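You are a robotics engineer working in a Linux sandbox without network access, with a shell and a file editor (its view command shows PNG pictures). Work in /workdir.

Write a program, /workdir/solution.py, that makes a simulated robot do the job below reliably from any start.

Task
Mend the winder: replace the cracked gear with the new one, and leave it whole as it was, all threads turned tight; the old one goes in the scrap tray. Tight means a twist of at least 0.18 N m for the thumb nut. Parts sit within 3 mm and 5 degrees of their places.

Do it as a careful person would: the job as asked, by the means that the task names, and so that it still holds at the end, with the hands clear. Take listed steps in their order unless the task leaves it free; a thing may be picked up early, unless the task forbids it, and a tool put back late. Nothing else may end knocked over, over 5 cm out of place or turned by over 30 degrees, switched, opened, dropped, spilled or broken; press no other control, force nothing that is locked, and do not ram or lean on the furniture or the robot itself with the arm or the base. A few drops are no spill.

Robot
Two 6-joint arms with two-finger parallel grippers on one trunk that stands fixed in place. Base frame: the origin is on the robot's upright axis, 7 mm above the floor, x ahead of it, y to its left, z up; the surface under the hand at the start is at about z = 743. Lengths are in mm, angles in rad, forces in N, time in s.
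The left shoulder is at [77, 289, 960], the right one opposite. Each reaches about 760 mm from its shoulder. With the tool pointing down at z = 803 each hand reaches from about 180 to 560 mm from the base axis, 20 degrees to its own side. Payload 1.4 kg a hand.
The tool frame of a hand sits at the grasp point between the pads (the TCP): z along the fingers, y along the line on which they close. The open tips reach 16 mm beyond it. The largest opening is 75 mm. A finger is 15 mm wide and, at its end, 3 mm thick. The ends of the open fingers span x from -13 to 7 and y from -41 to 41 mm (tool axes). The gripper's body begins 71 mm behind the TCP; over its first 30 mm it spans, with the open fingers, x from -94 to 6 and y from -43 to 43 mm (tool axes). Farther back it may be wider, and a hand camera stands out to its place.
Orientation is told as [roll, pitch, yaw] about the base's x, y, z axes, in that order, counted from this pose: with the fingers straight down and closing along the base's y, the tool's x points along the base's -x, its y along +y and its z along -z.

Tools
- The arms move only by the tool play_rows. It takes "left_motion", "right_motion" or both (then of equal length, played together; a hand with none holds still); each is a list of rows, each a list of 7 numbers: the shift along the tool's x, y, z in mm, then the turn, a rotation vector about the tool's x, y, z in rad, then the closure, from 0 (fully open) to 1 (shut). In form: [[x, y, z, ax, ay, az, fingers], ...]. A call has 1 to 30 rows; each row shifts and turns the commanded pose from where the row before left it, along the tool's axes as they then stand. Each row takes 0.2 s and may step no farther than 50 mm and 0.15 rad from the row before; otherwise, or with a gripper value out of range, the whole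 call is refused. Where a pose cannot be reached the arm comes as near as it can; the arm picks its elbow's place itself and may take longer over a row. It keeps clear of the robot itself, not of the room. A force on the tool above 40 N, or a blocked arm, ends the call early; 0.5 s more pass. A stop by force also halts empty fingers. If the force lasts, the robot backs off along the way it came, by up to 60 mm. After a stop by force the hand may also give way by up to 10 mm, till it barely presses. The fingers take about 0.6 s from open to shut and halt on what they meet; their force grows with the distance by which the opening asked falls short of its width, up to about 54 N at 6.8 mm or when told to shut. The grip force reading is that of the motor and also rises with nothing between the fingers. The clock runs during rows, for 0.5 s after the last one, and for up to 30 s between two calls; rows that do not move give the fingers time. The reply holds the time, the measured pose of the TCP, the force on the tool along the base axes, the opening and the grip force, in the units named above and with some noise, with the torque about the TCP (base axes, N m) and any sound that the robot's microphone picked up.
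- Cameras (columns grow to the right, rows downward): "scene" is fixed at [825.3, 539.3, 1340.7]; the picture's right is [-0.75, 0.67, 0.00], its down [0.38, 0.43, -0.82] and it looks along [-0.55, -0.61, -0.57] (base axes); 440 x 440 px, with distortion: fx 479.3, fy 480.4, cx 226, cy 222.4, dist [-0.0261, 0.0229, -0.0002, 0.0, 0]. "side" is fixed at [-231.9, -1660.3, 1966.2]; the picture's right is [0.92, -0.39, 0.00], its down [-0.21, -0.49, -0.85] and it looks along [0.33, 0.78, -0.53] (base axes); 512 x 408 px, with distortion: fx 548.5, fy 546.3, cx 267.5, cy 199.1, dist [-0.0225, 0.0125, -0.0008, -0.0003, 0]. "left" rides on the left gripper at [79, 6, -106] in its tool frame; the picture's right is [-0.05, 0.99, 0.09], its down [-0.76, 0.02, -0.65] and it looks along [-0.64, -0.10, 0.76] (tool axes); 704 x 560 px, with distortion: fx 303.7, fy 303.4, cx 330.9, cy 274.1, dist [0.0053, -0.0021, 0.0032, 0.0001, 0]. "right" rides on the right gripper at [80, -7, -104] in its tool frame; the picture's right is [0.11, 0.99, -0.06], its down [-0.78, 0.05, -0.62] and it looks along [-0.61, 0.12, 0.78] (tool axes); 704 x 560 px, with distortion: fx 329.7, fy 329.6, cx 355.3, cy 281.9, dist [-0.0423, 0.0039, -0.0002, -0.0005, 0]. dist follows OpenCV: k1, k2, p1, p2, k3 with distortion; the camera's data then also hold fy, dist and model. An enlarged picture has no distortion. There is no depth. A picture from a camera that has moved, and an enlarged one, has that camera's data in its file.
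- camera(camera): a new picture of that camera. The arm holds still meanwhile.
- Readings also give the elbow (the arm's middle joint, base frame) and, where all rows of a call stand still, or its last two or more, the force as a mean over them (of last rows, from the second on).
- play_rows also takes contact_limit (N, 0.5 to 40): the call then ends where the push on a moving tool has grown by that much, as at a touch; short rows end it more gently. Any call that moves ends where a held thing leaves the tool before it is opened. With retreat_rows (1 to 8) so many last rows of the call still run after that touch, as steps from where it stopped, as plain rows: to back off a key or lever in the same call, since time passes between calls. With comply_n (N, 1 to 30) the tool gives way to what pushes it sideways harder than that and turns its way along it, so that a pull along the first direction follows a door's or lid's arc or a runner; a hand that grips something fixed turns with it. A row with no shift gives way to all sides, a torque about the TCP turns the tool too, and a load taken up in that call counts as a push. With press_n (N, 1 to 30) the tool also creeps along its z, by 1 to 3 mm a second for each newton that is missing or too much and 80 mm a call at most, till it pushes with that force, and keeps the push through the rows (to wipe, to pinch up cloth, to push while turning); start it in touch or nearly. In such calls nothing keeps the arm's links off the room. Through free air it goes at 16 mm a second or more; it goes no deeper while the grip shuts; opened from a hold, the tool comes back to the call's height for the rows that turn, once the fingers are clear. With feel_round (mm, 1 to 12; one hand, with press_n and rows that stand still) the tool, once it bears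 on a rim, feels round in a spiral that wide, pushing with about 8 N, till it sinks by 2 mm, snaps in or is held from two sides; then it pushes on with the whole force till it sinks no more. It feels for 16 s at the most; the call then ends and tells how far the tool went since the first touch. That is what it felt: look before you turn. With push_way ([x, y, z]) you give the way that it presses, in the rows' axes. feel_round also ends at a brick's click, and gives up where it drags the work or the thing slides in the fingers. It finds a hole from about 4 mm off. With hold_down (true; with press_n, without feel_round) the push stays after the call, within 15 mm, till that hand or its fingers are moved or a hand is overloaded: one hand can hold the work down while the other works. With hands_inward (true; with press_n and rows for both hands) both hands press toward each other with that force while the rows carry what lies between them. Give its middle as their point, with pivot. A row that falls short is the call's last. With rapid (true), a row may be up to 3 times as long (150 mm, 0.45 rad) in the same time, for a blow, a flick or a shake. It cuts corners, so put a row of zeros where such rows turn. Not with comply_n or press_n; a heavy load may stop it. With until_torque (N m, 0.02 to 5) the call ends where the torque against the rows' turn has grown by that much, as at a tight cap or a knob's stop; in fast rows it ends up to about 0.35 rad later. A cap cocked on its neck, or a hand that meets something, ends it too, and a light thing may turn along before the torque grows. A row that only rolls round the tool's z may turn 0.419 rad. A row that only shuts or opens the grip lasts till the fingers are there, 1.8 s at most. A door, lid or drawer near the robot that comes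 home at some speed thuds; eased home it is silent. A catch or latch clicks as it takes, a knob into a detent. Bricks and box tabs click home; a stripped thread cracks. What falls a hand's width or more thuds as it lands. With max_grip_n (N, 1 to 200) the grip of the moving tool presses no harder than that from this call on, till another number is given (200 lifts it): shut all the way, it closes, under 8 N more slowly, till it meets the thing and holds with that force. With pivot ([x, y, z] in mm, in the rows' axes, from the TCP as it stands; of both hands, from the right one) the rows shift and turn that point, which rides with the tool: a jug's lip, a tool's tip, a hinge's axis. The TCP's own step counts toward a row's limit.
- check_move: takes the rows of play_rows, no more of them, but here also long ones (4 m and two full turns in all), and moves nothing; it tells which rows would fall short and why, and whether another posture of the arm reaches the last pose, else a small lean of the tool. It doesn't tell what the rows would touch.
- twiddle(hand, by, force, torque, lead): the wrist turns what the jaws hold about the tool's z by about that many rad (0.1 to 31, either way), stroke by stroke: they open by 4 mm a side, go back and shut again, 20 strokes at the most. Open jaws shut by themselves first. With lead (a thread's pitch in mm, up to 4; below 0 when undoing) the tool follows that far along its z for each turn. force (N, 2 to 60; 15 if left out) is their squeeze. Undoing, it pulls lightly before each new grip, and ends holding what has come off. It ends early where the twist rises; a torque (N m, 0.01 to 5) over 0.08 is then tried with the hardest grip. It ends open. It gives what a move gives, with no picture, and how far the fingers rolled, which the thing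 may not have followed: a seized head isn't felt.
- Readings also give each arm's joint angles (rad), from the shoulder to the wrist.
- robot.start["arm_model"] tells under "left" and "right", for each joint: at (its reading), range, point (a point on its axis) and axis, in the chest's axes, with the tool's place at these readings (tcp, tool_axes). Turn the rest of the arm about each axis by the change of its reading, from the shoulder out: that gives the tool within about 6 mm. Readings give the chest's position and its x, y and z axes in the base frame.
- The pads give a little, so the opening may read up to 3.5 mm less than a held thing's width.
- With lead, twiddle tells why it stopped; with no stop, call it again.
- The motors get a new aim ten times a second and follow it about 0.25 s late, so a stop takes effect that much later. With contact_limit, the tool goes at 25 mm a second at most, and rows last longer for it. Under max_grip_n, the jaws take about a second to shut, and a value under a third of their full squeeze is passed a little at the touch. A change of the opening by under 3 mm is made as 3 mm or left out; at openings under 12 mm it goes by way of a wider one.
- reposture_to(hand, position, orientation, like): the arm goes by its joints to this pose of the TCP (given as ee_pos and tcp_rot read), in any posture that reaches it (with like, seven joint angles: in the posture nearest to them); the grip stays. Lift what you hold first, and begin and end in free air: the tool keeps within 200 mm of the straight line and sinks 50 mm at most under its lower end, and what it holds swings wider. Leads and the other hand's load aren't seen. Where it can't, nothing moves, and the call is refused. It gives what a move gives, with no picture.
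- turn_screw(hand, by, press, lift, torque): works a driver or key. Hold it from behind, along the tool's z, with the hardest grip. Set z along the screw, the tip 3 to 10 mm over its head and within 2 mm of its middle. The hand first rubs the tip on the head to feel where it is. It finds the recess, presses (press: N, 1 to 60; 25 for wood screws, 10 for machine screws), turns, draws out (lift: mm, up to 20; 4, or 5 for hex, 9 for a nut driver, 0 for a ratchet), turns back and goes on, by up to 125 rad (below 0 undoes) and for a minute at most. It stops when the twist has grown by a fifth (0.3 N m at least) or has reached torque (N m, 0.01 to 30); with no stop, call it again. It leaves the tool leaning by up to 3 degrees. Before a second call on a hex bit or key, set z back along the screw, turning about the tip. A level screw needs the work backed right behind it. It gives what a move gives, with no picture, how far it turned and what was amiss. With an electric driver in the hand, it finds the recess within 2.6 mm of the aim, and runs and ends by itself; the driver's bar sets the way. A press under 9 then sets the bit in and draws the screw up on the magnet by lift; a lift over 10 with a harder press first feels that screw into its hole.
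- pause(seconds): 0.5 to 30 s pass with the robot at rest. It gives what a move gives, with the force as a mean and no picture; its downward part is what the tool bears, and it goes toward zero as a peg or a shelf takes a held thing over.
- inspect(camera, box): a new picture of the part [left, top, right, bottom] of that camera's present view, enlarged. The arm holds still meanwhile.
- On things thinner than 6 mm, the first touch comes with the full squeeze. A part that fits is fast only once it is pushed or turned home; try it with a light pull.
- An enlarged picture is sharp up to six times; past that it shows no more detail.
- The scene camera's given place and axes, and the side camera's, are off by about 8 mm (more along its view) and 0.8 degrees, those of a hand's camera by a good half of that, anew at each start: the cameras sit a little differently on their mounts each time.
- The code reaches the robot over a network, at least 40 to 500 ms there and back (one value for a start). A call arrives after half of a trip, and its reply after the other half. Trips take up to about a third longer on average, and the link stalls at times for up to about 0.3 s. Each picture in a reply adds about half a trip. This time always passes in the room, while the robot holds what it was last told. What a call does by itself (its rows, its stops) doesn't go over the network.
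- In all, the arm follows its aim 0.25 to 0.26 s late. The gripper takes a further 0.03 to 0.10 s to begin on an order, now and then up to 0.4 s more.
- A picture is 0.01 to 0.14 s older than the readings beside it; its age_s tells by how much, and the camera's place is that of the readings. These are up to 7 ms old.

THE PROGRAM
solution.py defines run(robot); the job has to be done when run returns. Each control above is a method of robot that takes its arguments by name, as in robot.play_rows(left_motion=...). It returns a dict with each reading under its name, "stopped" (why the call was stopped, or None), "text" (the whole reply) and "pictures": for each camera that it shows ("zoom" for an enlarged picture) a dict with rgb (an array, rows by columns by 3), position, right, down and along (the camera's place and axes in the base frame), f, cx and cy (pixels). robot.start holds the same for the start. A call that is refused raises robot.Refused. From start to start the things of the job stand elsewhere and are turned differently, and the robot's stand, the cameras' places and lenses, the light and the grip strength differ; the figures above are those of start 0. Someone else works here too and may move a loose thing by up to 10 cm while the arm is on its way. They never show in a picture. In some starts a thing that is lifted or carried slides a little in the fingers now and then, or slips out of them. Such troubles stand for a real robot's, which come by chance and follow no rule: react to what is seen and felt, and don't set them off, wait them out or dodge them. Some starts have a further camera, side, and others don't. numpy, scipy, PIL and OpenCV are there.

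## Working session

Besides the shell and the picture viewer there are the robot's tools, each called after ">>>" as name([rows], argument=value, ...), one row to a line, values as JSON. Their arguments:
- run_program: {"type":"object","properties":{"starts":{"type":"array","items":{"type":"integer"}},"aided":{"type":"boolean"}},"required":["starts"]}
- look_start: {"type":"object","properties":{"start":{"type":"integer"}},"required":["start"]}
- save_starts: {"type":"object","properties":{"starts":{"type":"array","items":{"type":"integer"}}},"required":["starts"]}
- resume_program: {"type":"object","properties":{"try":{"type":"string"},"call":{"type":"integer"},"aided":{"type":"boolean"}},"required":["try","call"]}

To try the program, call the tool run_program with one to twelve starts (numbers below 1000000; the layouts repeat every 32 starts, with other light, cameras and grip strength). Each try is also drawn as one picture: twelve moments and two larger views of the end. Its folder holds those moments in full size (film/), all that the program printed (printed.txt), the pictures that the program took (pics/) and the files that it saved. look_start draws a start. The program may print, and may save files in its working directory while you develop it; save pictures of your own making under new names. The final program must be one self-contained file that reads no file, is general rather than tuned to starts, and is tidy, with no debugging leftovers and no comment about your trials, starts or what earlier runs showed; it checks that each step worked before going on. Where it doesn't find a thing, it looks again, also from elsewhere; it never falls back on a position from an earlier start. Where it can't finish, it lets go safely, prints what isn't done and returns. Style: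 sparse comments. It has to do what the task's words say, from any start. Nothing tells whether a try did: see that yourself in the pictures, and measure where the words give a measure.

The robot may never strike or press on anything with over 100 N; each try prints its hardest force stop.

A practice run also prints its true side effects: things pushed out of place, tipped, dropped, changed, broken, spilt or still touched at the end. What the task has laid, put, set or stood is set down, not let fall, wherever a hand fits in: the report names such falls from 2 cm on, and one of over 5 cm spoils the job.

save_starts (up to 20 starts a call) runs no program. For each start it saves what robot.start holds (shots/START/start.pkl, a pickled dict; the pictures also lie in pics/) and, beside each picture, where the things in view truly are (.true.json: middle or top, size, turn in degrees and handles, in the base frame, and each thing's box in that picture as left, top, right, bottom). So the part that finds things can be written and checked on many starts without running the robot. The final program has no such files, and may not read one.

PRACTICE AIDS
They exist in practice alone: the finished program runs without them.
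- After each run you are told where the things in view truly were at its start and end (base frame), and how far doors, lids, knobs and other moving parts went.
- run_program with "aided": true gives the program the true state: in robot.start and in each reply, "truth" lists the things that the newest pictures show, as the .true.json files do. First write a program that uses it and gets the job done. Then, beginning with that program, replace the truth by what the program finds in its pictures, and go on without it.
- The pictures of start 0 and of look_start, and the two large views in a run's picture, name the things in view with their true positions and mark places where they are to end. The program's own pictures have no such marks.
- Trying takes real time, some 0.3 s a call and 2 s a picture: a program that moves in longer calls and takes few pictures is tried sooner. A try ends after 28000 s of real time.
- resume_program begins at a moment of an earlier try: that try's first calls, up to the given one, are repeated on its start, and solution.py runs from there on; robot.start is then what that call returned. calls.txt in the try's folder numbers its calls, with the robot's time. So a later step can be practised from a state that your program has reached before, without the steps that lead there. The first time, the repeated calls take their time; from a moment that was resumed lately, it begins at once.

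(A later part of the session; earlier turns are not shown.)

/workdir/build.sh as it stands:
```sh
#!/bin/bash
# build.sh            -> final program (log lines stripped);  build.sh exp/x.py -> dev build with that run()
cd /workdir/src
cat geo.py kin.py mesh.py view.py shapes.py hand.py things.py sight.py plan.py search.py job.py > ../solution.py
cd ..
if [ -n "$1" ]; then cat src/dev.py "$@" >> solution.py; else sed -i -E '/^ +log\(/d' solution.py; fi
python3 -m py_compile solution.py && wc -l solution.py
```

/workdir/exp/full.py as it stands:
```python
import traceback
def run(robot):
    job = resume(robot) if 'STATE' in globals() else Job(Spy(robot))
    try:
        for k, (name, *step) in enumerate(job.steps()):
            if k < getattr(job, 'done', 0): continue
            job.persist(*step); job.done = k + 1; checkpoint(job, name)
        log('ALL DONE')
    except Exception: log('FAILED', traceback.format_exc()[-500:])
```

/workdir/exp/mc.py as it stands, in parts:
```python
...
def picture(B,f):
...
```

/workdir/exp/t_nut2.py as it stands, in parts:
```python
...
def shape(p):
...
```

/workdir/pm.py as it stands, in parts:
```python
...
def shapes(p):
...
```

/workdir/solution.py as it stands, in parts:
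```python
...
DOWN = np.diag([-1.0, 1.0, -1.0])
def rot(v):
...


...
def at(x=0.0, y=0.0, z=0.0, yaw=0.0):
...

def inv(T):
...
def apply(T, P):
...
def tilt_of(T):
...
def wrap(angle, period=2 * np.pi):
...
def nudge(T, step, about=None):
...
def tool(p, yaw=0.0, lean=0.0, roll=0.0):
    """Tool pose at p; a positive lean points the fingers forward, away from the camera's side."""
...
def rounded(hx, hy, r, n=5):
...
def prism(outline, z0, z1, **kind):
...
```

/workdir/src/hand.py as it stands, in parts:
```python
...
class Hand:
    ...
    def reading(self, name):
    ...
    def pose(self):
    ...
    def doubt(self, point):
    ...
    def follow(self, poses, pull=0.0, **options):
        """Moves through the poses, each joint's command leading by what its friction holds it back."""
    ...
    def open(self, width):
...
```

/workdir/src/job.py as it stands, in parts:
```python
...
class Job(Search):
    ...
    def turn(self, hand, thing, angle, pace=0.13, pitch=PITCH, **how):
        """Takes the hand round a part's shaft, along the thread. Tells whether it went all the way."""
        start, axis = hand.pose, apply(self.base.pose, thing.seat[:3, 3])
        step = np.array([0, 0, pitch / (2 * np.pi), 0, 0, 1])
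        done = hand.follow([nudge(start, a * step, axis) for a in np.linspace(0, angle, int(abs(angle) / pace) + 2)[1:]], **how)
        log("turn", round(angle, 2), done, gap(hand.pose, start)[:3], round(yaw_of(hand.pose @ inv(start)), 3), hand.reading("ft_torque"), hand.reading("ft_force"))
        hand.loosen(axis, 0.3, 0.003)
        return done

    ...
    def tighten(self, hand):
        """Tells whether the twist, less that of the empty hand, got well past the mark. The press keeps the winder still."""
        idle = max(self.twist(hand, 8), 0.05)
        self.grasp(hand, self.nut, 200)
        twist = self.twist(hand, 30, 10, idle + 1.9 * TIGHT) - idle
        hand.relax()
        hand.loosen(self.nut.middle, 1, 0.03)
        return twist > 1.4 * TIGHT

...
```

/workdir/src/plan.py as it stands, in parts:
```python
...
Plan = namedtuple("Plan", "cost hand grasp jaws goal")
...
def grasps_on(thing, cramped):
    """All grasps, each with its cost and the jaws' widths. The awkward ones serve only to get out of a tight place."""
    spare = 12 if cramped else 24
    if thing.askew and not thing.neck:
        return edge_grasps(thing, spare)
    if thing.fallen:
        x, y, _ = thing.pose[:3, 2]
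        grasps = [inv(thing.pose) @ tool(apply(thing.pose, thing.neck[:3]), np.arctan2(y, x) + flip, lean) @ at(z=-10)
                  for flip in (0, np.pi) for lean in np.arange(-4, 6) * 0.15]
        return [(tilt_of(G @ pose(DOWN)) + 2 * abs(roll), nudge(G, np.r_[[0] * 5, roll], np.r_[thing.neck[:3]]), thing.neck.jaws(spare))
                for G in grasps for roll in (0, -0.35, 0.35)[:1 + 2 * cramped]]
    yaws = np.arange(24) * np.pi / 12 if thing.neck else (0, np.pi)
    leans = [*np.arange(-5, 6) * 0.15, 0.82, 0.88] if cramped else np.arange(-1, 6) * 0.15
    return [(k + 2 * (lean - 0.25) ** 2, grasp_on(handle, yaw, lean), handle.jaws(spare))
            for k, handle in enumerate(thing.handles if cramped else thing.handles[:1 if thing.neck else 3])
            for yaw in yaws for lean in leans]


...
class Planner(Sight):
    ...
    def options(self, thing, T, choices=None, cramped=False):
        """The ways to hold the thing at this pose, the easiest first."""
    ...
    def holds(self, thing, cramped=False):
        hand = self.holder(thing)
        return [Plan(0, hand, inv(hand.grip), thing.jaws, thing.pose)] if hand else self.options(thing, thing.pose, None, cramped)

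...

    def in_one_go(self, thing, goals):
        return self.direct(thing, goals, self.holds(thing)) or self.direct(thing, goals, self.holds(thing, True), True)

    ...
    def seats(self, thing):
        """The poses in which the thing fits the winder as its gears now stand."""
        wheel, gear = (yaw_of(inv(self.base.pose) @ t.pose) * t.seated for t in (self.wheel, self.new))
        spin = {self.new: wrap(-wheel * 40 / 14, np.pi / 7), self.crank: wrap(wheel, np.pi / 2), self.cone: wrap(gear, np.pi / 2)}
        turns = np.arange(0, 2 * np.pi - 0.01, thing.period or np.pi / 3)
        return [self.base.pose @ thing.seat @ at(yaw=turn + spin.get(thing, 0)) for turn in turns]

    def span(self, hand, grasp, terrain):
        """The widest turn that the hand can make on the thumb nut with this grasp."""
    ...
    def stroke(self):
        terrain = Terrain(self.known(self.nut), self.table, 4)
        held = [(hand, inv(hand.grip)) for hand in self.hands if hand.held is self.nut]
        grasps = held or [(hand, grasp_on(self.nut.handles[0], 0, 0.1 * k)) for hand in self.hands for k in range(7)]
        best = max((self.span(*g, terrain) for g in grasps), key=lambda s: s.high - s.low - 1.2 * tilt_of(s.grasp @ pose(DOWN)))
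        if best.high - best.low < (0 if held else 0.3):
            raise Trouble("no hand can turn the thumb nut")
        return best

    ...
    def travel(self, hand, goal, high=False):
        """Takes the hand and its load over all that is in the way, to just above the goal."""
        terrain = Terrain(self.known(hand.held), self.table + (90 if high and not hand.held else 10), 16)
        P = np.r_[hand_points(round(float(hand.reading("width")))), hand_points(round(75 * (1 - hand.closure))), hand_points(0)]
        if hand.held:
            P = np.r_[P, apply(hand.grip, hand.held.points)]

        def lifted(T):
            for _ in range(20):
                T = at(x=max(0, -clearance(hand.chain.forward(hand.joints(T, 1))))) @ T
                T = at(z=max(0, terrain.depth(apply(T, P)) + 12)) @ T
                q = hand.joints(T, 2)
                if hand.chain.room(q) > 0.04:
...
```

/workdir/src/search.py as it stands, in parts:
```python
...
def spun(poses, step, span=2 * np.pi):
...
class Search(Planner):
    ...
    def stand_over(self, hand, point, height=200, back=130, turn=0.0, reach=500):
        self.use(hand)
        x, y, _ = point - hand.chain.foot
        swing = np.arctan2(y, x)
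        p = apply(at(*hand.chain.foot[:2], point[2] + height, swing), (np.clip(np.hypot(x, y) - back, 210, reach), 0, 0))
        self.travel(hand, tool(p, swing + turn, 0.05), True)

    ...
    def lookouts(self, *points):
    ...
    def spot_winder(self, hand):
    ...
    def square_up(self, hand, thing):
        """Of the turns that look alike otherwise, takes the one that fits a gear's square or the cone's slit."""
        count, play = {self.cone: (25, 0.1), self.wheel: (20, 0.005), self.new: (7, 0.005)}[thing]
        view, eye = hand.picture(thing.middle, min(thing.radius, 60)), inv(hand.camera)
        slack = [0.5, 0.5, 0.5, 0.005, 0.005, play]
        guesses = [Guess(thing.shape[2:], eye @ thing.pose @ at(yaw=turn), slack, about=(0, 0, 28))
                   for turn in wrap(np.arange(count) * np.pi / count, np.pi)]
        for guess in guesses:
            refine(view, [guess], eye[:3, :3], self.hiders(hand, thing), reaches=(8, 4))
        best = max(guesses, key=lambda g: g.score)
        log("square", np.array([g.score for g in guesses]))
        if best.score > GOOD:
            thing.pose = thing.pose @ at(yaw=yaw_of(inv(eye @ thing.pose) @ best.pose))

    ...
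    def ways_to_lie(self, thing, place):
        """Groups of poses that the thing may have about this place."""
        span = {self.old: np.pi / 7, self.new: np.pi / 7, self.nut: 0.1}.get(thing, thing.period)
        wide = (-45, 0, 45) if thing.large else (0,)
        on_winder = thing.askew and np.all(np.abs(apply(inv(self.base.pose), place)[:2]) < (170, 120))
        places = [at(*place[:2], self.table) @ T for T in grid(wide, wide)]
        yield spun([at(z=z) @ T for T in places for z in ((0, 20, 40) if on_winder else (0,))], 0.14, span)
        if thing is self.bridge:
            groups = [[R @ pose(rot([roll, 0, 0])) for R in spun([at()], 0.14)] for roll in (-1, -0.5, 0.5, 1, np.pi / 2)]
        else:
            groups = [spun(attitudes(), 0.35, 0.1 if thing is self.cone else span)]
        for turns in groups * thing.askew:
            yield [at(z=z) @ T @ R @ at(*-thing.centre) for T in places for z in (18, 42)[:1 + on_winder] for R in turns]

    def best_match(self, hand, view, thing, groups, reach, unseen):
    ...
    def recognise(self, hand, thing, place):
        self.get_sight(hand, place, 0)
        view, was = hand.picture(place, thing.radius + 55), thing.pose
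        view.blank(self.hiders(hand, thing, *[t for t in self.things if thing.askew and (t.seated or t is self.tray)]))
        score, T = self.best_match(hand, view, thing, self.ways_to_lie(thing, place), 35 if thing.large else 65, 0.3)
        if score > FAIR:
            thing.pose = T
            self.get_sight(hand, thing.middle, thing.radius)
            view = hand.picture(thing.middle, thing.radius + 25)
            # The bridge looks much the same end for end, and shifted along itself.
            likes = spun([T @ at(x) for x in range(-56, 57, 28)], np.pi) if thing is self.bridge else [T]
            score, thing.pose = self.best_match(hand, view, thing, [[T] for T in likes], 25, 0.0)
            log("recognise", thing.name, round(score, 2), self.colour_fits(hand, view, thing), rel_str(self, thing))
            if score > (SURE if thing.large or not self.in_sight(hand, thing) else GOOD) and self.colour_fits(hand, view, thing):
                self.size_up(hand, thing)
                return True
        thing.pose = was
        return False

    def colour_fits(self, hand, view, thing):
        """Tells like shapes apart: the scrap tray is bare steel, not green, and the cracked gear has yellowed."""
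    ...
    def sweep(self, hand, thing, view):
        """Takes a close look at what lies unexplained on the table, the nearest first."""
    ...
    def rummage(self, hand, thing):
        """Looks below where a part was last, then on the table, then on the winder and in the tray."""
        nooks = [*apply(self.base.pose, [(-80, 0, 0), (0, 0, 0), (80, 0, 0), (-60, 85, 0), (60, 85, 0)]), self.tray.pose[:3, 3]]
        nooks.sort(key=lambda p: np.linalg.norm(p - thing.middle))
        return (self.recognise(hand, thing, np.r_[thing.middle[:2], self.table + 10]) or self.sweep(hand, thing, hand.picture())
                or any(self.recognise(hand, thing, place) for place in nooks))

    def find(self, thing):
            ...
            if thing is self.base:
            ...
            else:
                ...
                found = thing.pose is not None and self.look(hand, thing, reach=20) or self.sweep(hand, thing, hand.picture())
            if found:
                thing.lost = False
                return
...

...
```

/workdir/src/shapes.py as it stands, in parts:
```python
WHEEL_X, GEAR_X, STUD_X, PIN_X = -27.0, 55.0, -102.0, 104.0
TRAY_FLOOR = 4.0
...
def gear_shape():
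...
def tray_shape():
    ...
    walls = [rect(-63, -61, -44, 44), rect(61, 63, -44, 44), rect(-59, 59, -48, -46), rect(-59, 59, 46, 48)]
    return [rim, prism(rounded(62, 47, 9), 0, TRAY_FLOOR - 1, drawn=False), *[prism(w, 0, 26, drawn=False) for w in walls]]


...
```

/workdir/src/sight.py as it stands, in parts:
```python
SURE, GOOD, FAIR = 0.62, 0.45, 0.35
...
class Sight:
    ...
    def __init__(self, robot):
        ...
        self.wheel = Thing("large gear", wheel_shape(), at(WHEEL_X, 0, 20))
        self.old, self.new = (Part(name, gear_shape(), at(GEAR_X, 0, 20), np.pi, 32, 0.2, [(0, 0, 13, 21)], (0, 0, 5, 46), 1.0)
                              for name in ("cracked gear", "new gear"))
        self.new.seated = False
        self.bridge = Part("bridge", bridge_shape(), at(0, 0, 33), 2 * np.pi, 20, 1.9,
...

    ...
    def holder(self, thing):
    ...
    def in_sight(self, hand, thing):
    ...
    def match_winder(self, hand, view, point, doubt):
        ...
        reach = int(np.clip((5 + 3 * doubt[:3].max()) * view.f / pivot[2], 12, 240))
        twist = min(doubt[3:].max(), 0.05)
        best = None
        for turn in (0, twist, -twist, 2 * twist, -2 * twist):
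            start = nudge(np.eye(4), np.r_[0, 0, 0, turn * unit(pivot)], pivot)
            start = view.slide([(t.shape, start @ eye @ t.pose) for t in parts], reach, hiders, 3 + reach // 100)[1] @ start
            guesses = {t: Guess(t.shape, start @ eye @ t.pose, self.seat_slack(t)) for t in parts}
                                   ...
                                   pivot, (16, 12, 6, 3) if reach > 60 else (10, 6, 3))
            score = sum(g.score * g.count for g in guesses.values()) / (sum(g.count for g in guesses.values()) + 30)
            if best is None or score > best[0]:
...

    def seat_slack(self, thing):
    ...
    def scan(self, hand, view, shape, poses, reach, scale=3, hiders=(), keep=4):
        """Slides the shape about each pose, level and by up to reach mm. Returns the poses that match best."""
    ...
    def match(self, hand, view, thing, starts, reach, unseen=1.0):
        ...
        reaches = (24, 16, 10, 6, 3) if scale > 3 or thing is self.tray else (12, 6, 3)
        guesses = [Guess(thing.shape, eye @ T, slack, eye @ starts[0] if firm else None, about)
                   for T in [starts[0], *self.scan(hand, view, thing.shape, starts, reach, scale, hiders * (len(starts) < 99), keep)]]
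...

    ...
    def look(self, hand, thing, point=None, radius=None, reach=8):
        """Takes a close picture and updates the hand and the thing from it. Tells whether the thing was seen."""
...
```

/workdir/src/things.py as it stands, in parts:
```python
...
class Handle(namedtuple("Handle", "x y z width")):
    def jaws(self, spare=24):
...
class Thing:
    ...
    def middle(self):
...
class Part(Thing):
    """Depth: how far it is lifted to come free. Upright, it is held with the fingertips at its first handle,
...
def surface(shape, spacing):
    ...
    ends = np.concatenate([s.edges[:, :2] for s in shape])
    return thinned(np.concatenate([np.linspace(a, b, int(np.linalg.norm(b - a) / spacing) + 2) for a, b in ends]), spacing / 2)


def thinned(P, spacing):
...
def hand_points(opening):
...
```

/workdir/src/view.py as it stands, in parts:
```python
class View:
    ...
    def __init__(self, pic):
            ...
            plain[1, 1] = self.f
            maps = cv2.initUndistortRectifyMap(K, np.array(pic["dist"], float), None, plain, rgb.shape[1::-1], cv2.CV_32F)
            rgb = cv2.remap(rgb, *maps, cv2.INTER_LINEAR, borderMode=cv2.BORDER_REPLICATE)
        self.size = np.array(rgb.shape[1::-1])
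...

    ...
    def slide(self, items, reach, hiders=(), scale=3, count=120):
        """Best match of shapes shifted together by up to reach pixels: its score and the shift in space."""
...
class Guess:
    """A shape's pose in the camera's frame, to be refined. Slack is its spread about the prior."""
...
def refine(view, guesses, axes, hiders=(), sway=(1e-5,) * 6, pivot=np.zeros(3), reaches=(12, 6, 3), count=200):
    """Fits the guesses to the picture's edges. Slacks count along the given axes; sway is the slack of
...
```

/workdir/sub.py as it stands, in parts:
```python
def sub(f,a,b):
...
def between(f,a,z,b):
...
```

```bash
cd /workdir && cat src/hand.py src/kin.py src/mesh.py
```

```text
FRICTION = np.array([6, 24, 19, 18, 20, 13]) * 1e-3
STIFFNESS = np.array([80, 80, 80, 10, 10, 5]) * 1e3
PLAY = np.array([4, 2, 2, 3, 3, 2]) * 1e-3
TRUNK = 158
BULK = np.array([(x, side * y, z) for x, y, z in ((104, 28, -88), (104, 28, -135), (8, 72, -56), (8, 72, -130),
                                                  (-96, 72, -56), (-96, 72, -130), (-10, 35, -240)) for side in (1, -1)])


def clearance(T):
    """How far a hand at this pose is ahead of the robot's body."""
    return apply(T, BULK)[:, 0].min() - TRUNK


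class Trouble(Exception):
    """The job can't go on."""


class Mishap(Trouble):
    """A step has to be begun anew, after a search for the thing that was lost in it."""

    def __init__(self, text, lost=None):
        super().__init__(text)
        if lost:
            lost.lost = True


class Hand:
    """An arm that learns its own friction and, from pictures, how far its readings are off."""

    def __init__(self, robot, side):
        self.robot, self.side, self.reply = robot, side, robot.start
        self.chain = Chain(robot.start, side)
        self.aim, self.adrift = read_pose(robot.start, side), False
        self.q = self.chain.solve(self.aim)
        self.lens = View(robot.start["pictures"][side])
        self.mount = self.told_mount = inv(self.aim) @ self.lens.pose
        self.closure, self.held, self.grip, self.balked = 0.0, None, None, []
        self.friction, self.bias = FRICTION.copy(), np.zeros(6)
        # Joint offsets, sag of the three bends, place of the arm's foot, and play that changes on the way.
        self.errors = np.zeros(21)
        self.cov = np.diag(np.r_[[0.04] * 6, [0.02] * 3, 20, 20, 12, 0.006, 0.006, 0.05, PLAY] ** 2)

    def reading(self, name):
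        return np.array(self.reply[f"{self.side}_{name}"])

    def model(self, q, errors):
        frames = self.chain.frames(q)
        weight = apply(frames[-1], self.chain.wrist)
        levers = np.array([(weight - T[:3, 3]) @ frames[0][:3, 0] for T in frames[1:4]]) / 400
        bent = q + errors[:6] + errors[15:] + np.r_[0, errors[6:9] * levers, 0, 0]
        return nudge(self.chain.forward(bent), errors[9:15], self.chain.foot)

    @property
    def pose(self):
        return self.model(self.q, self.errors)

    @property
    def camera(self):
        return self.pose @ self.mount

    def joints(self, goal, rounds=4):
        q = self.chain.solve(goal)
        for _ in range(rounds):
            q = self.chain.solve(goal @ inv(self.model(q, self.errors)) @ self.chain.forward(q))
        return q

    def slopes(self, arm):
        now = self.pose @ arm
        return np.array([gap(self.model(self.q, self.errors + d) @ arm, now) for d in 1e-4 * np.eye(21)]).T / 1e-4

    def doubt(self, point):
        J = self.slopes(inv(self.pose) @ pose(p=point))
        return np.sqrt(np.diag(J @ self.cov @ J.T))

    def calibrate(self, seen, point, spread):
        arm, prior = inv(seen) @ pose(p=point), self.errors
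        self.cov[15:, 15:] += np.diag(PLAY ** 2 / 4)
        for _ in range(2):
            J = self.slopes(arm)
            gain = self.cov @ J.T @ np.linalg.inv(J @ self.cov @ J.T + np.diag(spread ** 2))
            self.errors = prior + gain @ (gap(seen @ arm, self.pose @ arm) + J @ (self.errors - prior))
        self.cov -= gain @ J @ self.cov

    def loosen(self, point, shift, turn):
        """Allows for the winder having crept about this point."""
        x, y, _ = self.chain.foot - point
        ways = np.zeros((3, 21))
        ways[:, [9, 10, 14]] = [[shift, 0, 0], [0, shift, 0], [-y * turn, x * turn, turn]]
        self.cov += ways.T @ ways

    def moved_to(self, reading):
        q = self.chain.solve(reading)
        self.friction[1] *= self.chain.load(q) / self.chain.load(self.q)
        kept = np.exp(-np.sum((q - self.q) ** 2) / 0.15)
        fade = np.r_[np.ones(15), np.full(6, kept)]
        self.q, self.errors, self.cov = q, self.errors * fade, self.cov * np.outer(fade, fade)
        self.cov[15:, 15:] += np.diag(PLAY ** 2 * (1 - kept ** 2))
        if self.held:
            self.held.pose = self.pose @ self.grip

    def call(self, control, **arguments):
        self.reply = getattr(self.robot, control)(**arguments)
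        self.moved_to(read_pose(self.reply, self.side))

    def picture(self, point=None, radius=None):
        if point is None:
            view = View(self.robot.camera(camera=self.side)["pictures"][self.side])
        else:
            p, size = apply(inv(self.camera), point), self.lens.size
            scale = self.lens.f / max(p[2], 30)
            half = size / 2 * np.clip(2 * radius * scale / size[1], 1 / 6, 1)
            middle = np.clip(p[:2] * scale + self.lens.c, half, size - half)
            box = [int(v) for v in (*(middle - half), *(middle + half))]
            view = View(self.robot.inspect(camera=self.side, box=box)["pictures"]["zoom"])
        self.moved_to(view.pose @ inv(self.told_mount))
        return view

    def play(self, qs, **options):
        """Commands these joint angles, a row each. Tells whether all of them ran."""
        rows = []
        for q in qs:
            goal = self.chain.forward(np.clip(q, self.chain.low, self.chain.high))
            for T in line(self.aim, at(x=max(0, -clearance(goal))) @ goal, 48, 0.148):
                step = inv(self.aim) @ T
                shift, turn = step[:3, 3].round(1), rotvec(step).round(4)
                self.aim = self.aim @ pose(rot(turn), shift)
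                rows.append([float(v) for v in (*shift, *turn, self.closure)])
        for k in range(0, len(rows), 30):
            self.call("play_rows", **{self.side + "_motion": rows[k:k + 30]}, **options)
            stopped = self.reply["stopped"] or "out of reach" in self.reply["text"]
            if stopped:
                self.aim, self.adrift = read_pose(self.reply, self.side), True
            if self.held and self.reading("width") < self.held.jaws.width - 9:
                thing, self.held = self.held, None
                thing.askew = True
                raise Mishap(f"the {thing.name} slipped from the fingers", thing)
            if stopped:
                return False
        return True

    def regain_aim(self):
        """After a stop the commanded pose is known only roughly; a move to a stated pose fixes it."""
        self.aim, self.adrift = read_pose(self.reply, self.side), False
        self.call("reposture_to", hand=self.side, position=self.reading("ee_pos").tolist(),
                  orientation=self.reading("tcp_rot").tolist(), like=self.reading("joint angles").tolist())

    def lead(self, way, pull=0.0):
        """How far the command has to lead the joints for them to move that way, pulling up with this force."""
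        pull += self.held.weight if self.held else 0
        return self.bias + way * self.friction + self.chain.jacobian(self.q)[2] * pull / STIFFNESS

    def feel_friction(self):
        middle, down, lags = self.q, np.array([1, 1, 1, -1, 1, 1]), []
        for way in (down, -down) * 2:
            path = np.linspace(self.q + way * self.friction, middle + way * (self.friction + 0.035), 9)
            self.play([*path, path[-1]])
            lags.append(path[-1] - self.q)
        self.bias = np.mean(lags, 0)
        self.friction = np.mean(np.abs(lags - self.bias), 0)
        self.relax()

    def relax(self):
        return self.play([self.q + self.bias])

    def learn(self, start, q, way):
        """Corrects the friction's figures by what the joints missed, unless the wrist shows that the hand met something."""
        if abs(q - self.q)[3] > 0.04:
            return
        short = np.clip(q - self.q, -0.015, 0.015) * (np.abs(way) == 1) * (way * (q - start) > 0)
        log("LEARN", self.side, q, way, (1e3 * (q - start)).round(), (1e3 * (q - self.q)).round(), (1e3 * (self.bias + way * self.friction)).round())
        self.bias = self.bias + 0.35 * short
        self.friction = np.clip(self.friction + 0.35 * way * short, 0.3 * FRICTION, 2.5 * FRICTION)

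    def arrive(self, rows, q, way, learn=False, **options):
        """Plays the rows, then eases off."""
        start = self.q
        done = self.play(rows + [rows[-1]] * 2 + [q + self.lead(0)] * 2, **options)
        if done and learn:
            self.learn(start, q, way)
        return done

    def follow(self, poses, pull=0.0, **options):
        """Moves through the poses, each joint's command leading by what its friction holds it back."""
        qs = np.array([self.q] + [self.joints(T) for T in poses])
        k = np.arange(len(poses))
        ways = np.clip((qs[np.minimum(k + 2, len(poses))] - qs[np.maximum(k - 1, 0)]) / 0.006, -1, 1)
        return self.arrive(list(qs[1:] + self.lead(ways, pull)), qs[-1], ways[-1], **options)

    def glide(self, goal, pace=5.0, **how):
        return self.follow(line(self.pose, goal, pace), **how)

    def settle(self, goal, rise, beyond=0.0, push=0.0, learn=False):
        """Comes down on the goal from above, each joint from a known side; then goes on beyond it, or pushes."""
        start, q, top = self.q, self.joints(goal), self.joints(at(z=rise) @ goal)
        way = np.where(q - self.joints(at(z=8) @ goal) < -0.002, -1, 1)
        rows = [start + (top - start) * k + self.lead(np.clip((top - start) / 0.006, -1, 1)) for k in (0.5, 1)]
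        top -= way * np.maximum(0, 0.014 - way * (q - top))
        if not self.play(rows + [top + self.lead(-way)] * 2):
            return False
        if learn:
            self.learn(start, top, -way)
        qs = [top, *[self.joints(at(z=z) @ goal) for z in np.linspace(rise, -beyond, int((rise + beyond) / 4) + 2)]]
        rows = list(qs + self.lead(way)) + [qs[-1] + self.lead(way, -f) for f in np.arange(push, 0, -1.5)[::-1]]
        return self.arrive(rows, qs[-1], way, learn)

    def feel_round(self, aim, radius, push):
        """Circles about the aim under a light push, so that a part that bears on a rim finds its hole."""
        k = np.linspace(0, 1, 49)[1:, None]
        spiral = radius * np.minimum(k / 0.8, (1 - k) / 0.2) * np.tile(circle(1, n=8), (6, 1))
        self.follow([at(x, y) @ aim for x, y in spiral], pull=-push)

    def open(self, width):
        self.closure = float(np.clip(1 - width / 75, 0, 1))
        self.play([self.q + self.bias] * 3)

    def shut(self, force):
        self.closure = 1.0
        self.play([self.q + self.bias] * 7, max_grip_n=force)
        return float(self.reading("width"))


class Chain:
    """One arm: swing, three bends in an upright plane, wrist roll and spin."""

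    def __init__(self, start, side):
        m = start["arm_model"][side]
        used = [i for i, a in enumerate(m["axis"]) if np.any(a)]
        chest = pose(np.array(start["chest axes"]).T, start["chest position"])
        points = apply(chest, np.array(m["point"])[used])
        axes = unit(np.array(m["axis"])[used] @ chest[:3, :3].T)
        self.foot = np.r_[points[0, :2], points[1, 2]]
        swing = np.arctan2(-axes[1, 0], axes[1, 1])
        plane = inv(at(*self.foot, swing))
        points, axes = apply(plane, points), axes @ plane[:3, :3].T
        tcp = plane @ chest @ pose(rot(rotvec(np.array(m["tool_axes"]).T)), m["tcp"])
        along = np.linalg.lstsq(np.c_[axes[4], -axes[5]], points[5] - points[4], rcond=None)[0]
        wrist = points[4] + along[0] * axes[4]
        pitch = np.arctan2(-tcp[0, 2], -tcp[2, 2])
        self.shoulder = points[1, 0]
        self.upper, self.fore = np.linalg.norm(np.diff(points[1:4], axis=0), axis=1)
        self.drop = rot([0, -pitch, 0]) @ (wrist - points[3]) * [1, 0, 1]
        self.wrist = apply(inv(tcp), wrist)
        self.tip = pose(DOWN) @ pose(p=-self.wrist)
        signs = np.sign([axes[0, 2], *axes[1:4, 1], axes[4] @ rot([0, pitch, 0])[:, 0], -axes[5] @ tcp[:3, 2]])
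        spans = np.array(m["range"])[used] - np.array(m["at"])[used, None]
        self.low, self.high = np.sort(self.solve(inv(plane) @ tcp)[:, None] + signs[:, None] * spans).T

    def frames(self, q):
        links = [at(*self.foot, q[0]), pose(rot([0, q[1], 0]), (self.shoulder, 0, 0)),
                 pose(rot([0, q[2], 0]), (self.upper, 0, 0)), pose(rot([0, q[3], 0]), (self.fore, 0, 0)),
                 pose(rot([q[4], 0, 0]), self.drop), at(yaw=q[5]), self.tip]
        return list(accumulate(links, np.matmul))

    def forward(self, q):
        return self.frames(q)[-1]

    def load(self, q):
        """A measure of the load on the shoulder, with which its friction grows."""
        return 50 + np.linalg.norm(self.frames(q)[4][:2, 3] - self.foot[:2])

    def jacobian(self, q):
        *joints, tip = self.frames(q)
        axes = np.array([T[:3, k] for T, k in zip(joints, (2, 1, 1, 1, 0, 2))])
        return np.c_[np.cross(axes, [tip[:3, 3] - T[:3, 3] for T in joints]), axes].T

    def solve(self, goal, shifts=0):
        """Joint angles for a tool pose, or for each of its shifts; out of reach, the elbow comes out nearly straight."""
        x, y, z = (apply(goal, self.wrist) - self.foot + shifts).T
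        swing, R = np.arctan2(y, x), goal[:3, :3] @ DOWN
        axes = np.multiply.outer(R[0] + 1j * R[1], np.exp(-1j * swing))
        pitch, roll = np.arctan2(axes[2].real, R[2, 2]), np.arcsin(np.clip(-axes[2].imag, -1, 1))
        span = np.hypot(x, y) - self.shoulder - 1j * z - (self.drop[0] - 1j * self.drop[2]) * np.exp(1j * pitch)
        stretch = (abs(span) ** 2 - self.upper ** 2 - self.fore ** 2) / (2 * self.upper * self.fore)
        bend = np.arccos(np.clip(stretch, -1, 0.965))
        lift = np.angle(span / (self.upper + self.fore * np.exp(1j * bend)))
        return np.array([swing, lift, bend, pitch - lift - bend, roll, np.arctan2(axes[0].imag, axes[1].imag)]).T

    def room(self, q):
        return np.minimum(np.minimum(q - self.low, self.high - q).min(-1), q[..., 2] - 0.34)


def unit(v):
    return v / np.maximum(np.linalg.norm(v, axis=-1, keepdims=True), 1e-9)


class Solid:
    """A stack of level outlines, kept as edges (ends and both face normals) and triangles."""

    def __init__(self, *levels, tone=0, drawn=True, creased=True):
        R = np.array([np.c_[o, np.full(len(o), float(z))] for o, z in levels])
        nxt = np.roll(R, -1, 1)
        up = np.tile([0.0, 0, 1], (1, R.shape[1], 1))
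        side = unit(np.cross(nxt[1:] - R[:-1], R[1:] - nxt[:-1]))
        N = np.concatenate([-up if len(R) > 1 else up, side, up])
        level = np.stack([R, nxt, N[:-1], N[1:]], 2)
        rising = np.stack([R[:-1], R[1:], np.roll(side, 1, 1), side], 2)
        self.edges = np.concatenate([level, rising]).reshape(-1, 4, 3)
        self.sharp = (np.sum(self.edges[:, 2] * self.edges[:, 3], 1) < 0.8) & creased | (len(R) == 1)
        mid = np.broadcast_to(R.mean(1, keepdims=True), R.shape)
        faces = [(R[:-1], nxt[:-1], nxt[1:]), (R[:-1], nxt[1:], R[1:])]
        if len(R) > 1:
            faces += [(mid[:1], nxt[:1], R[:1]), (mid[-1:], R[-1:], nxt[-1:])]
        self.faces = np.concatenate([np.stack(f, 2) for f in faces]).reshape(-1, 3, 3)
        self.low, self.high = R.min((0, 1)), R.max((0, 1))
        self.tone, self.drawn = tone, drawn

    def hides(self, eye, P):
        rays = P - eye
        with np.errstate(divide="ignore", invalid="ignore"):
            t0, t1 = (self.low - eye) / rays, (self.high - eye) / rays
        near = np.minimum(t0, t1).max(1) < np.minimum(np.maximum(t0, t1).min(1), 1)
        if not near.any() or not len(self.faces):
            return np.zeros(len(P), bool)
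        F = self.faces - eye
        normals = np.cross(F, np.roll(F, -1, 1))
        volume = np.sum(normals[:, 0] * F[:, 2], 1)
        front = volume < -1e-6
        k = (normals[front] / volume[front, None, None]) @ rays[near].T
        near[near] = ((k.min(1) >= 0) & (k.sum(1) > 1.001)).any(0)
        return near


def circle(r, x=0.0, y=0.0, n=40):
    a = np.arange(n) * 2 * np.pi / n
    return np.c_[x + r * np.cos(a), y + r * np.sin(a)]


def rect(x0, x1, y0, y1):
    return np.array([[x0, y0], [x1, y0], [x1, y1], [x0, y1]], float)


def square(h):
    return rect(-h, h, -h, h)


def rounded(hx, hy, r, n=5):
    a = np.linspace(0, np.pi / 2, n)
    corners = [(1, 1), (-1, 1), (-1, -1), (1, -1)]
    return np.concatenate([np.c_[sx * (hx - r) + r * np.cos(a + k * np.pi / 2),
                                 sy * (hy - r) + r * np.sin(a + k * np.pi / 2)]
                           for k, (sx, sy) in enumerate(corners)])


def toothed(count, flank, phase=0.0):
    """Gear outline from one flank, given as (radius, half width) from root to tip."""
    r, half = np.array(flank, float).T
    a = (np.r_[-half / r, (half / r)[::-1]] + (np.arange(count)[:, None] + phase) * 2 * np.pi / count).ravel()
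    return np.tile(np.r_[r, r[::-1]], count)[:, None] * np.c_[np.cos(a), np.sin(a)]


def lathe(*profile, x=0.0, y=0.0, **kind):
    return Solid(*[(circle(r, x, y), z) for r, z in profile], **kind)


def prism(outline, z0, z1, **kind):
    return Solid((outline, z0), (outline, z1), **kind)
```

```bash
cd /workdir && cat > /tmp/e.py <<'E'
from sub import *
sub('src/kin.py','"""Joint angles for a tool pose, or for each of its shifts; out of reach, the elbow comes out nearly straight."""','"""Joint angles for a tool pose, or for each of its shifts; out of reach, the elbow is nearly straight."""')
sub('src/view.py','''            maps = cv2.initUndistortRectifyMap(K, np.array(pic["dist"], float), None, plain, rgb.shape[1::-1], cv2.CV_32F)
''','''            dist = np.array(pic["dist"], float)
            maps = cv2.initUndistortRectifyMap(K, dist, None, plain, rgb.shape[1::-1], cv2.CV_32F)
''')
sub('src/shapes.py','''    return [rim, prism(rounded(62, 47, 9), 0, TRAY_FLOOR - 1, drawn=False), *[prism(w, 0, 26, drawn=False) for w in walls]]
''','''    floor = prism(rounded(62, 47, 9), 0, TRAY_FLOOR - 1, drawn=False)
    return [rim, floor, *[prism(wall, 0, 26, drawn=False) for wall in walls]]
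''')
between('src/hand.py','BULK = np.array','\n\ndef clearance','''BULK = np.array([(104, 28, -88), (104, 28, -135), (8, 72, -56), (8, 72, -130), (-96, 72, -56), (-96, 72, -130),
                 (-10, 35, -240)])
BULK = np.r_[BULK, BULK * (1, -1, 1)]
''')
sub('src/hand.py',"Corrects the friction's figures by what the joints missed, unless the wrist shows that the hand met something.","Corrects the friction's figures by what the joints missed, unless the hand met something.")
sub('src/things.py','''    return thinned(np.concatenate([np.linspace(a, b, int(np.linalg.norm(b - a) / spacing) + 2) for a, b in ends]), spacing / 2)
''','''    runs = [np.linspace(a, b, int(np.linalg.norm(b - a) / spacing) + 2) for a, b in ends]
    return thinned(np.concatenate(runs), spacing / 2)
''')
between('src/sight.py','        self.old, self.new = (Part','        self.new.seated = False','''        gear = gear_shape(), at(GEAR_X, 0, 20), np.pi, 32, 0.2, [(0, 0, 13, 21)], (0, 0, 5, 46), 1.0
        self.old, self.new = Part("cracked gear", *gear), Part("new gear", *gear)
''')
between('src/sight.py','            start = view.slide([(t.shape','            score = sum(g.score * g.count','''            shapes = [(t.shape, start @ eye @ t.pose) for t in parts]
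            start = view.slide(shapes, reach, hiders, 3 + reach // 100)[1] @ start
            guesses = {t: Guess(t.shape, start @ eye @ t.pose, self.seat_slack(t)) for t in parts}
            shift, spread = refine(view, list(guesses.values()), eye[:3, :3], hiders, sway, pivot,
                                   (16, 12, 6, 3) if reach > 60 else (10, 6, 3))
''')
sub('src/sight.py','''        twist = min(doubt[3:].max(), 0.05)
''','''        twist, sway = min(doubt[3:].max(), 0.05), 2 * doubt + ([3] * 3 + [0.01] * 3)
''')
between('src/sight.py','        guesses = [Guess(thing.shape, eye @ T, slack, eye','        for guess in guesses:\n            refine(view, [guess], eye[:3, :3] @ axes','''        found = self.scan(hand, view, thing.shape, starts, reach, scale, hiders * (len(starts) < 99), keep)
        prior = eye @ starts[0] if firm else None
        guesses = [Guess(thing.shape, eye @ T, slack, prior, about) for T in [starts[0], *found]]
''')
between('src/plan.py','''        x, y, _ = thing.pose[:3, 2]
''','    yaws = np.arange(24)','''        (x, y, _), neck = thing.pose[:3, 2], np.array(thing.neck[:3])
        grasps = [inv(thing.pose) @ tool(apply(thing.pose, neck), np.arctan2(y, x) + flip, lean) @ at(z=-10)
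                  for flip in (0, np.pi) for lean in np.arange(-4, 6) * 0.15]
        return [(tilt_of(G @ pose(DOWN)) + 2 * abs(roll), nudge(G, np.r_[[0] * 5, roll], neck), thing.neck.jaws(spare))
                for G in grasps for roll in (0, -0.35, 0.35)[:1 + 2 * cramped]]
''')
between('src/plan.py','''        hand = self.holder(thing)
        return [Plan(0''','    def in_one_go','''        if hand := self.holder(thing):
            return [Plan(0, hand, inv(hand.grip), thing.jaws, thing.pose)]
        return self.options(thing, thing.pose, None, cramped)

    def direct(self, thing, goals, choices, cramped=False):
        plans = [plan for goal in goals for plan in self.options(thing, goal, choices, cramped)]
        return min(plans, key=lambda p: p.cost, default=None)

''')
sub('src/plan.py','''        spin = {self.new: wrap(-wheel * 40 / 14, np.pi / 7), self.crank: wrap(wheel, np.pi / 2), self.cone: wrap(gear, np.pi / 2)}
''','''        spin = {self.new: wrap(-wheel * 40 / 14, np.pi / 7), self.crank: wrap(wheel, np.pi / 2),
                self.cone: wrap(gear, np.pi / 2)}
''')
sub('src/plan.py','''        best = max((self.span(*g, terrain) for g in grasps), key=lambda s: s.high - s.low - 1.2 * tilt_of(s.grasp @ pose(DOWN)))
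''','''        strokes = [self.span(hand, grasp, terrain) for hand, grasp in grasps]
        best = max(strokes, key=lambda s: s.high - s.low - 1.2 * tilt_of(s.grasp @ pose(DOWN)))
''')
sub('src/plan.py','''        P = np.r_[hand_points(round(float(hand.reading("width")))), hand_points(round(75 * (1 - hand.closure))), hand_points(0)]
''','''        openings = float(hand.reading("width")), 75 * (1 - hand.closure), 0
        P = np.concatenate([hand_points(round(opening)) for opening in openings])
''')
sub('src/search.py','''        swing = np.arctan2(y, x)
        p = apply(at(*hand.chain.foot[:2], point[2] + height, swing), (np.clip(np.hypot(x, y) - back, 210, reach), 0, 0))
''','''        swing, out = np.arctan2(y, x), np.clip(np.hypot(x, y) - back, 210, reach)
        p = apply(at(*hand.chain.foot[:2], point[2] + height, swing), (out, 0, 0))
''')
sub('src/search.py','''            groups = [[R @ pose(rot([roll, 0, 0])) for R in spun([at()], 0.14)] for roll in (-1, -0.5, 0.5, 1, np.pi / 2)]
''','''            rolls = [pose(rot([roll, 0, 0])) for roll in (-1, -0.5, 0.5, 1, np.pi / 2)]
            groups = [[R @ roll for R in spun([at()], 0.14)] for roll in rolls]
''')
sub('src/search.py','''        for turns in groups * thing.askew:
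            yield [at(z=z) @ T @ R @ at(*-thing.centre) for T in places for z in (18, 42)[:1 + on_winder] for R in turns]
''','''        middles = [at(z=z) @ T for T in places for z in ((18, 42) if on_winder else (18,))]
        for turns in groups * thing.askew:
            yield [T @ R @ at(*-thing.centre) for T in middles for R in turns]
''')
sub('src/search.py','''            if score > (SURE if thing.large or not self.in_sight(hand, thing) else GOOD) and self.colour_fits(hand, view, thing):
''','''            needed = SURE if thing.large or not self.in_sight(hand, thing) else GOOD
            if score > needed and self.colour_fits(hand, view, thing):
''')
between('src/search.py','        nooks = [*apply','''            if found:
                thing.lost''','''        nooks = apply(self.base.pose, [(-80, 0, 0), (0, 0, 0), (80, 0, 0), (-60, 85, 0), (60, 85, 0)])
        nooks = sorted([*nooks, self.tray.pose[:3, 3]], key=lambda p: np.linalg.norm(p - thing.middle))
        return (self.recognise(hand, thing, np.r_[thing.middle[:2], self.table + 10])
                or self.sweep(hand, thing, hand.picture())
                or any(self.recognise(hand, thing, place) for place in nooks))

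    def find(self, thing):
        known = thing.pose is not None
        sides = apply(self.base.pose, [(230, 30, 0), (-230, 30, 0)])
        for k, hand in enumerate(self.lookouts(*([np.r_[thing.middle[:2], self.table]] if known else sides))):
            thing.askew |= k > 1 and thing in self.parts and known
            if thing is self.base:
                found = self.look(hand, thing) or self.spot_winder(hand)
            elif thing.askew:
                self.look(hand, self.base)
                found = self.rummage(hand, thing)
            else:
                self.look(hand, self.base)
                found = known and self.look(hand, thing, reach=20) or self.sweep(hand, thing, hand.picture())
''')
sub('src/job.py','''        done = hand.follow([nudge(start, a * step, axis) for a in np.linspace(0, angle, int(abs(angle) / pace) + 2)[1:]], **how)
''','''        angles = np.linspace(0, angle, int(abs(angle) / pace) + 2)[1:]
        done = hand.follow([nudge(start, a * step, axis) for a in angles], **how)
''')
sub('src/job.py',"Tells whether the twist, less that of the empty hand, got well past the mark. The press keeps the winder still.","Tells whether the twist, less the empty hand's, got well past the mark. The press keeps the winder still.")
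E
./py /tmp/e.py && ./build.sh && awk 'length>120' solution.py | wc -l; cat > /tmp/lint.py <<'E'
import ast,collections,re
s=open('/workdir/solution.py').read();t=ast.parse(s)
words=collections.Counter(re.findall(r'\w+',s))
for n in ast.walk(t):
    if isinstance(n,(ast.FunctionDef,ast.ClassDef)) and words[n.name]<2 and not n.name.startswith('__'): print('unused def',n.name)
    if isinstance(n,(ast.Import,ast.ImportFrom)):
        for a in n.names:
            if words[a.asname or a.name]<2: print('unused import',a.name)
    if isinstance(n,ast.Attribute) and isinstance(n.ctx,ast.Store) and words[n.attr]<2: print('unused attr',n.attr)
    if isinstance(n,ast.FunctionDef):
        st={x.id for x in ast.walk(n) if isinstance(x,ast.Name) and isinstance(x.ctx,ast.Store)}|{a.arg for a in n.args.args}
        ld={x.id for x in ast.walk(n) if isinstance(x,ast.Name) and isinstance(x.ctx,ast.Load)}
        if st-ld-{'_','self'}: print('unused var',n.name,st-ld-{'_','self'})
for n in t.body:
    if isinstance(n,ast.Assign):
        for x in ast.walk(n):
            if isinstance(x,ast.Name) and words[x.id]<2: print('unused const',x.id)
E
./py /tmp/lint.py; timeout 500 ./py exp/mc.py x 0 6 0.3 2>&1 | tail -8 | cut -c1-200
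```

```text
2021 solution.py
0
0 s15 [398, 504] | cone r17 | crank l17 | stroke l 3.2 | bridg r9 [284 -34  15] | crack l34 | MOVE new g | new g r34 | bridg r9 | thumb l17 | stroke l 3.2 | crank l17 | cone r17 t23
1 s12 [207, 626] | new g r43 | cone r43 | crank r34 | stroke l 3.2 | bridg r17 [260 -58   0] | crack r26 | new g r26 | bridg r9 | thumb l0 | stroke l 3.2 | crank r34 | cone r43 t29
2 s11 [523, 332] | cone l17 | crank r26 | stroke l 3.2 | bridg l17 [-340  -10  -22] | crack l17 | MOVE new g | new g r17 | bridg l9 | thumb l17 | stroke l 3.2 | crank r26 | cone l17 t24
3 s9 [518, 411] | cone r17 | crank l17 | stroke l 3.2 | bridg r9 [284 -28   0] | crack l17 | new g r17 | MOVE bridg | bridg r9 | thumb l17 | stroke l 3.2 | crank l17 | cone r17 t23
4 s8 [318, 512] | cone r17 | crank l17 | stroke l 3.2 | bridg l17 [-160 -112    8] | crack l26 | MOVE new g | new g r17 | MOVE bridg | bridg l9 | thumb l17 | stroke l 3.2 | crank l17 | MOVE cone | con
5 s6 [292, 554] | cone r34 | crank r17 | stroke l 3.2 | bridg r34 [-184  -88  172] | crack r17 | MOVE new g | new g r34 | MOVE bridg | MOVE bridg | bridg r26@-93*38 [-184  -94  172] | bridg r26 | thum
```

```bash
cd /workdir && rm -rf old/src35 && cp -r src old/src35 && ./build.sh exp/full.py
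```

```text
2130 solution.py
```

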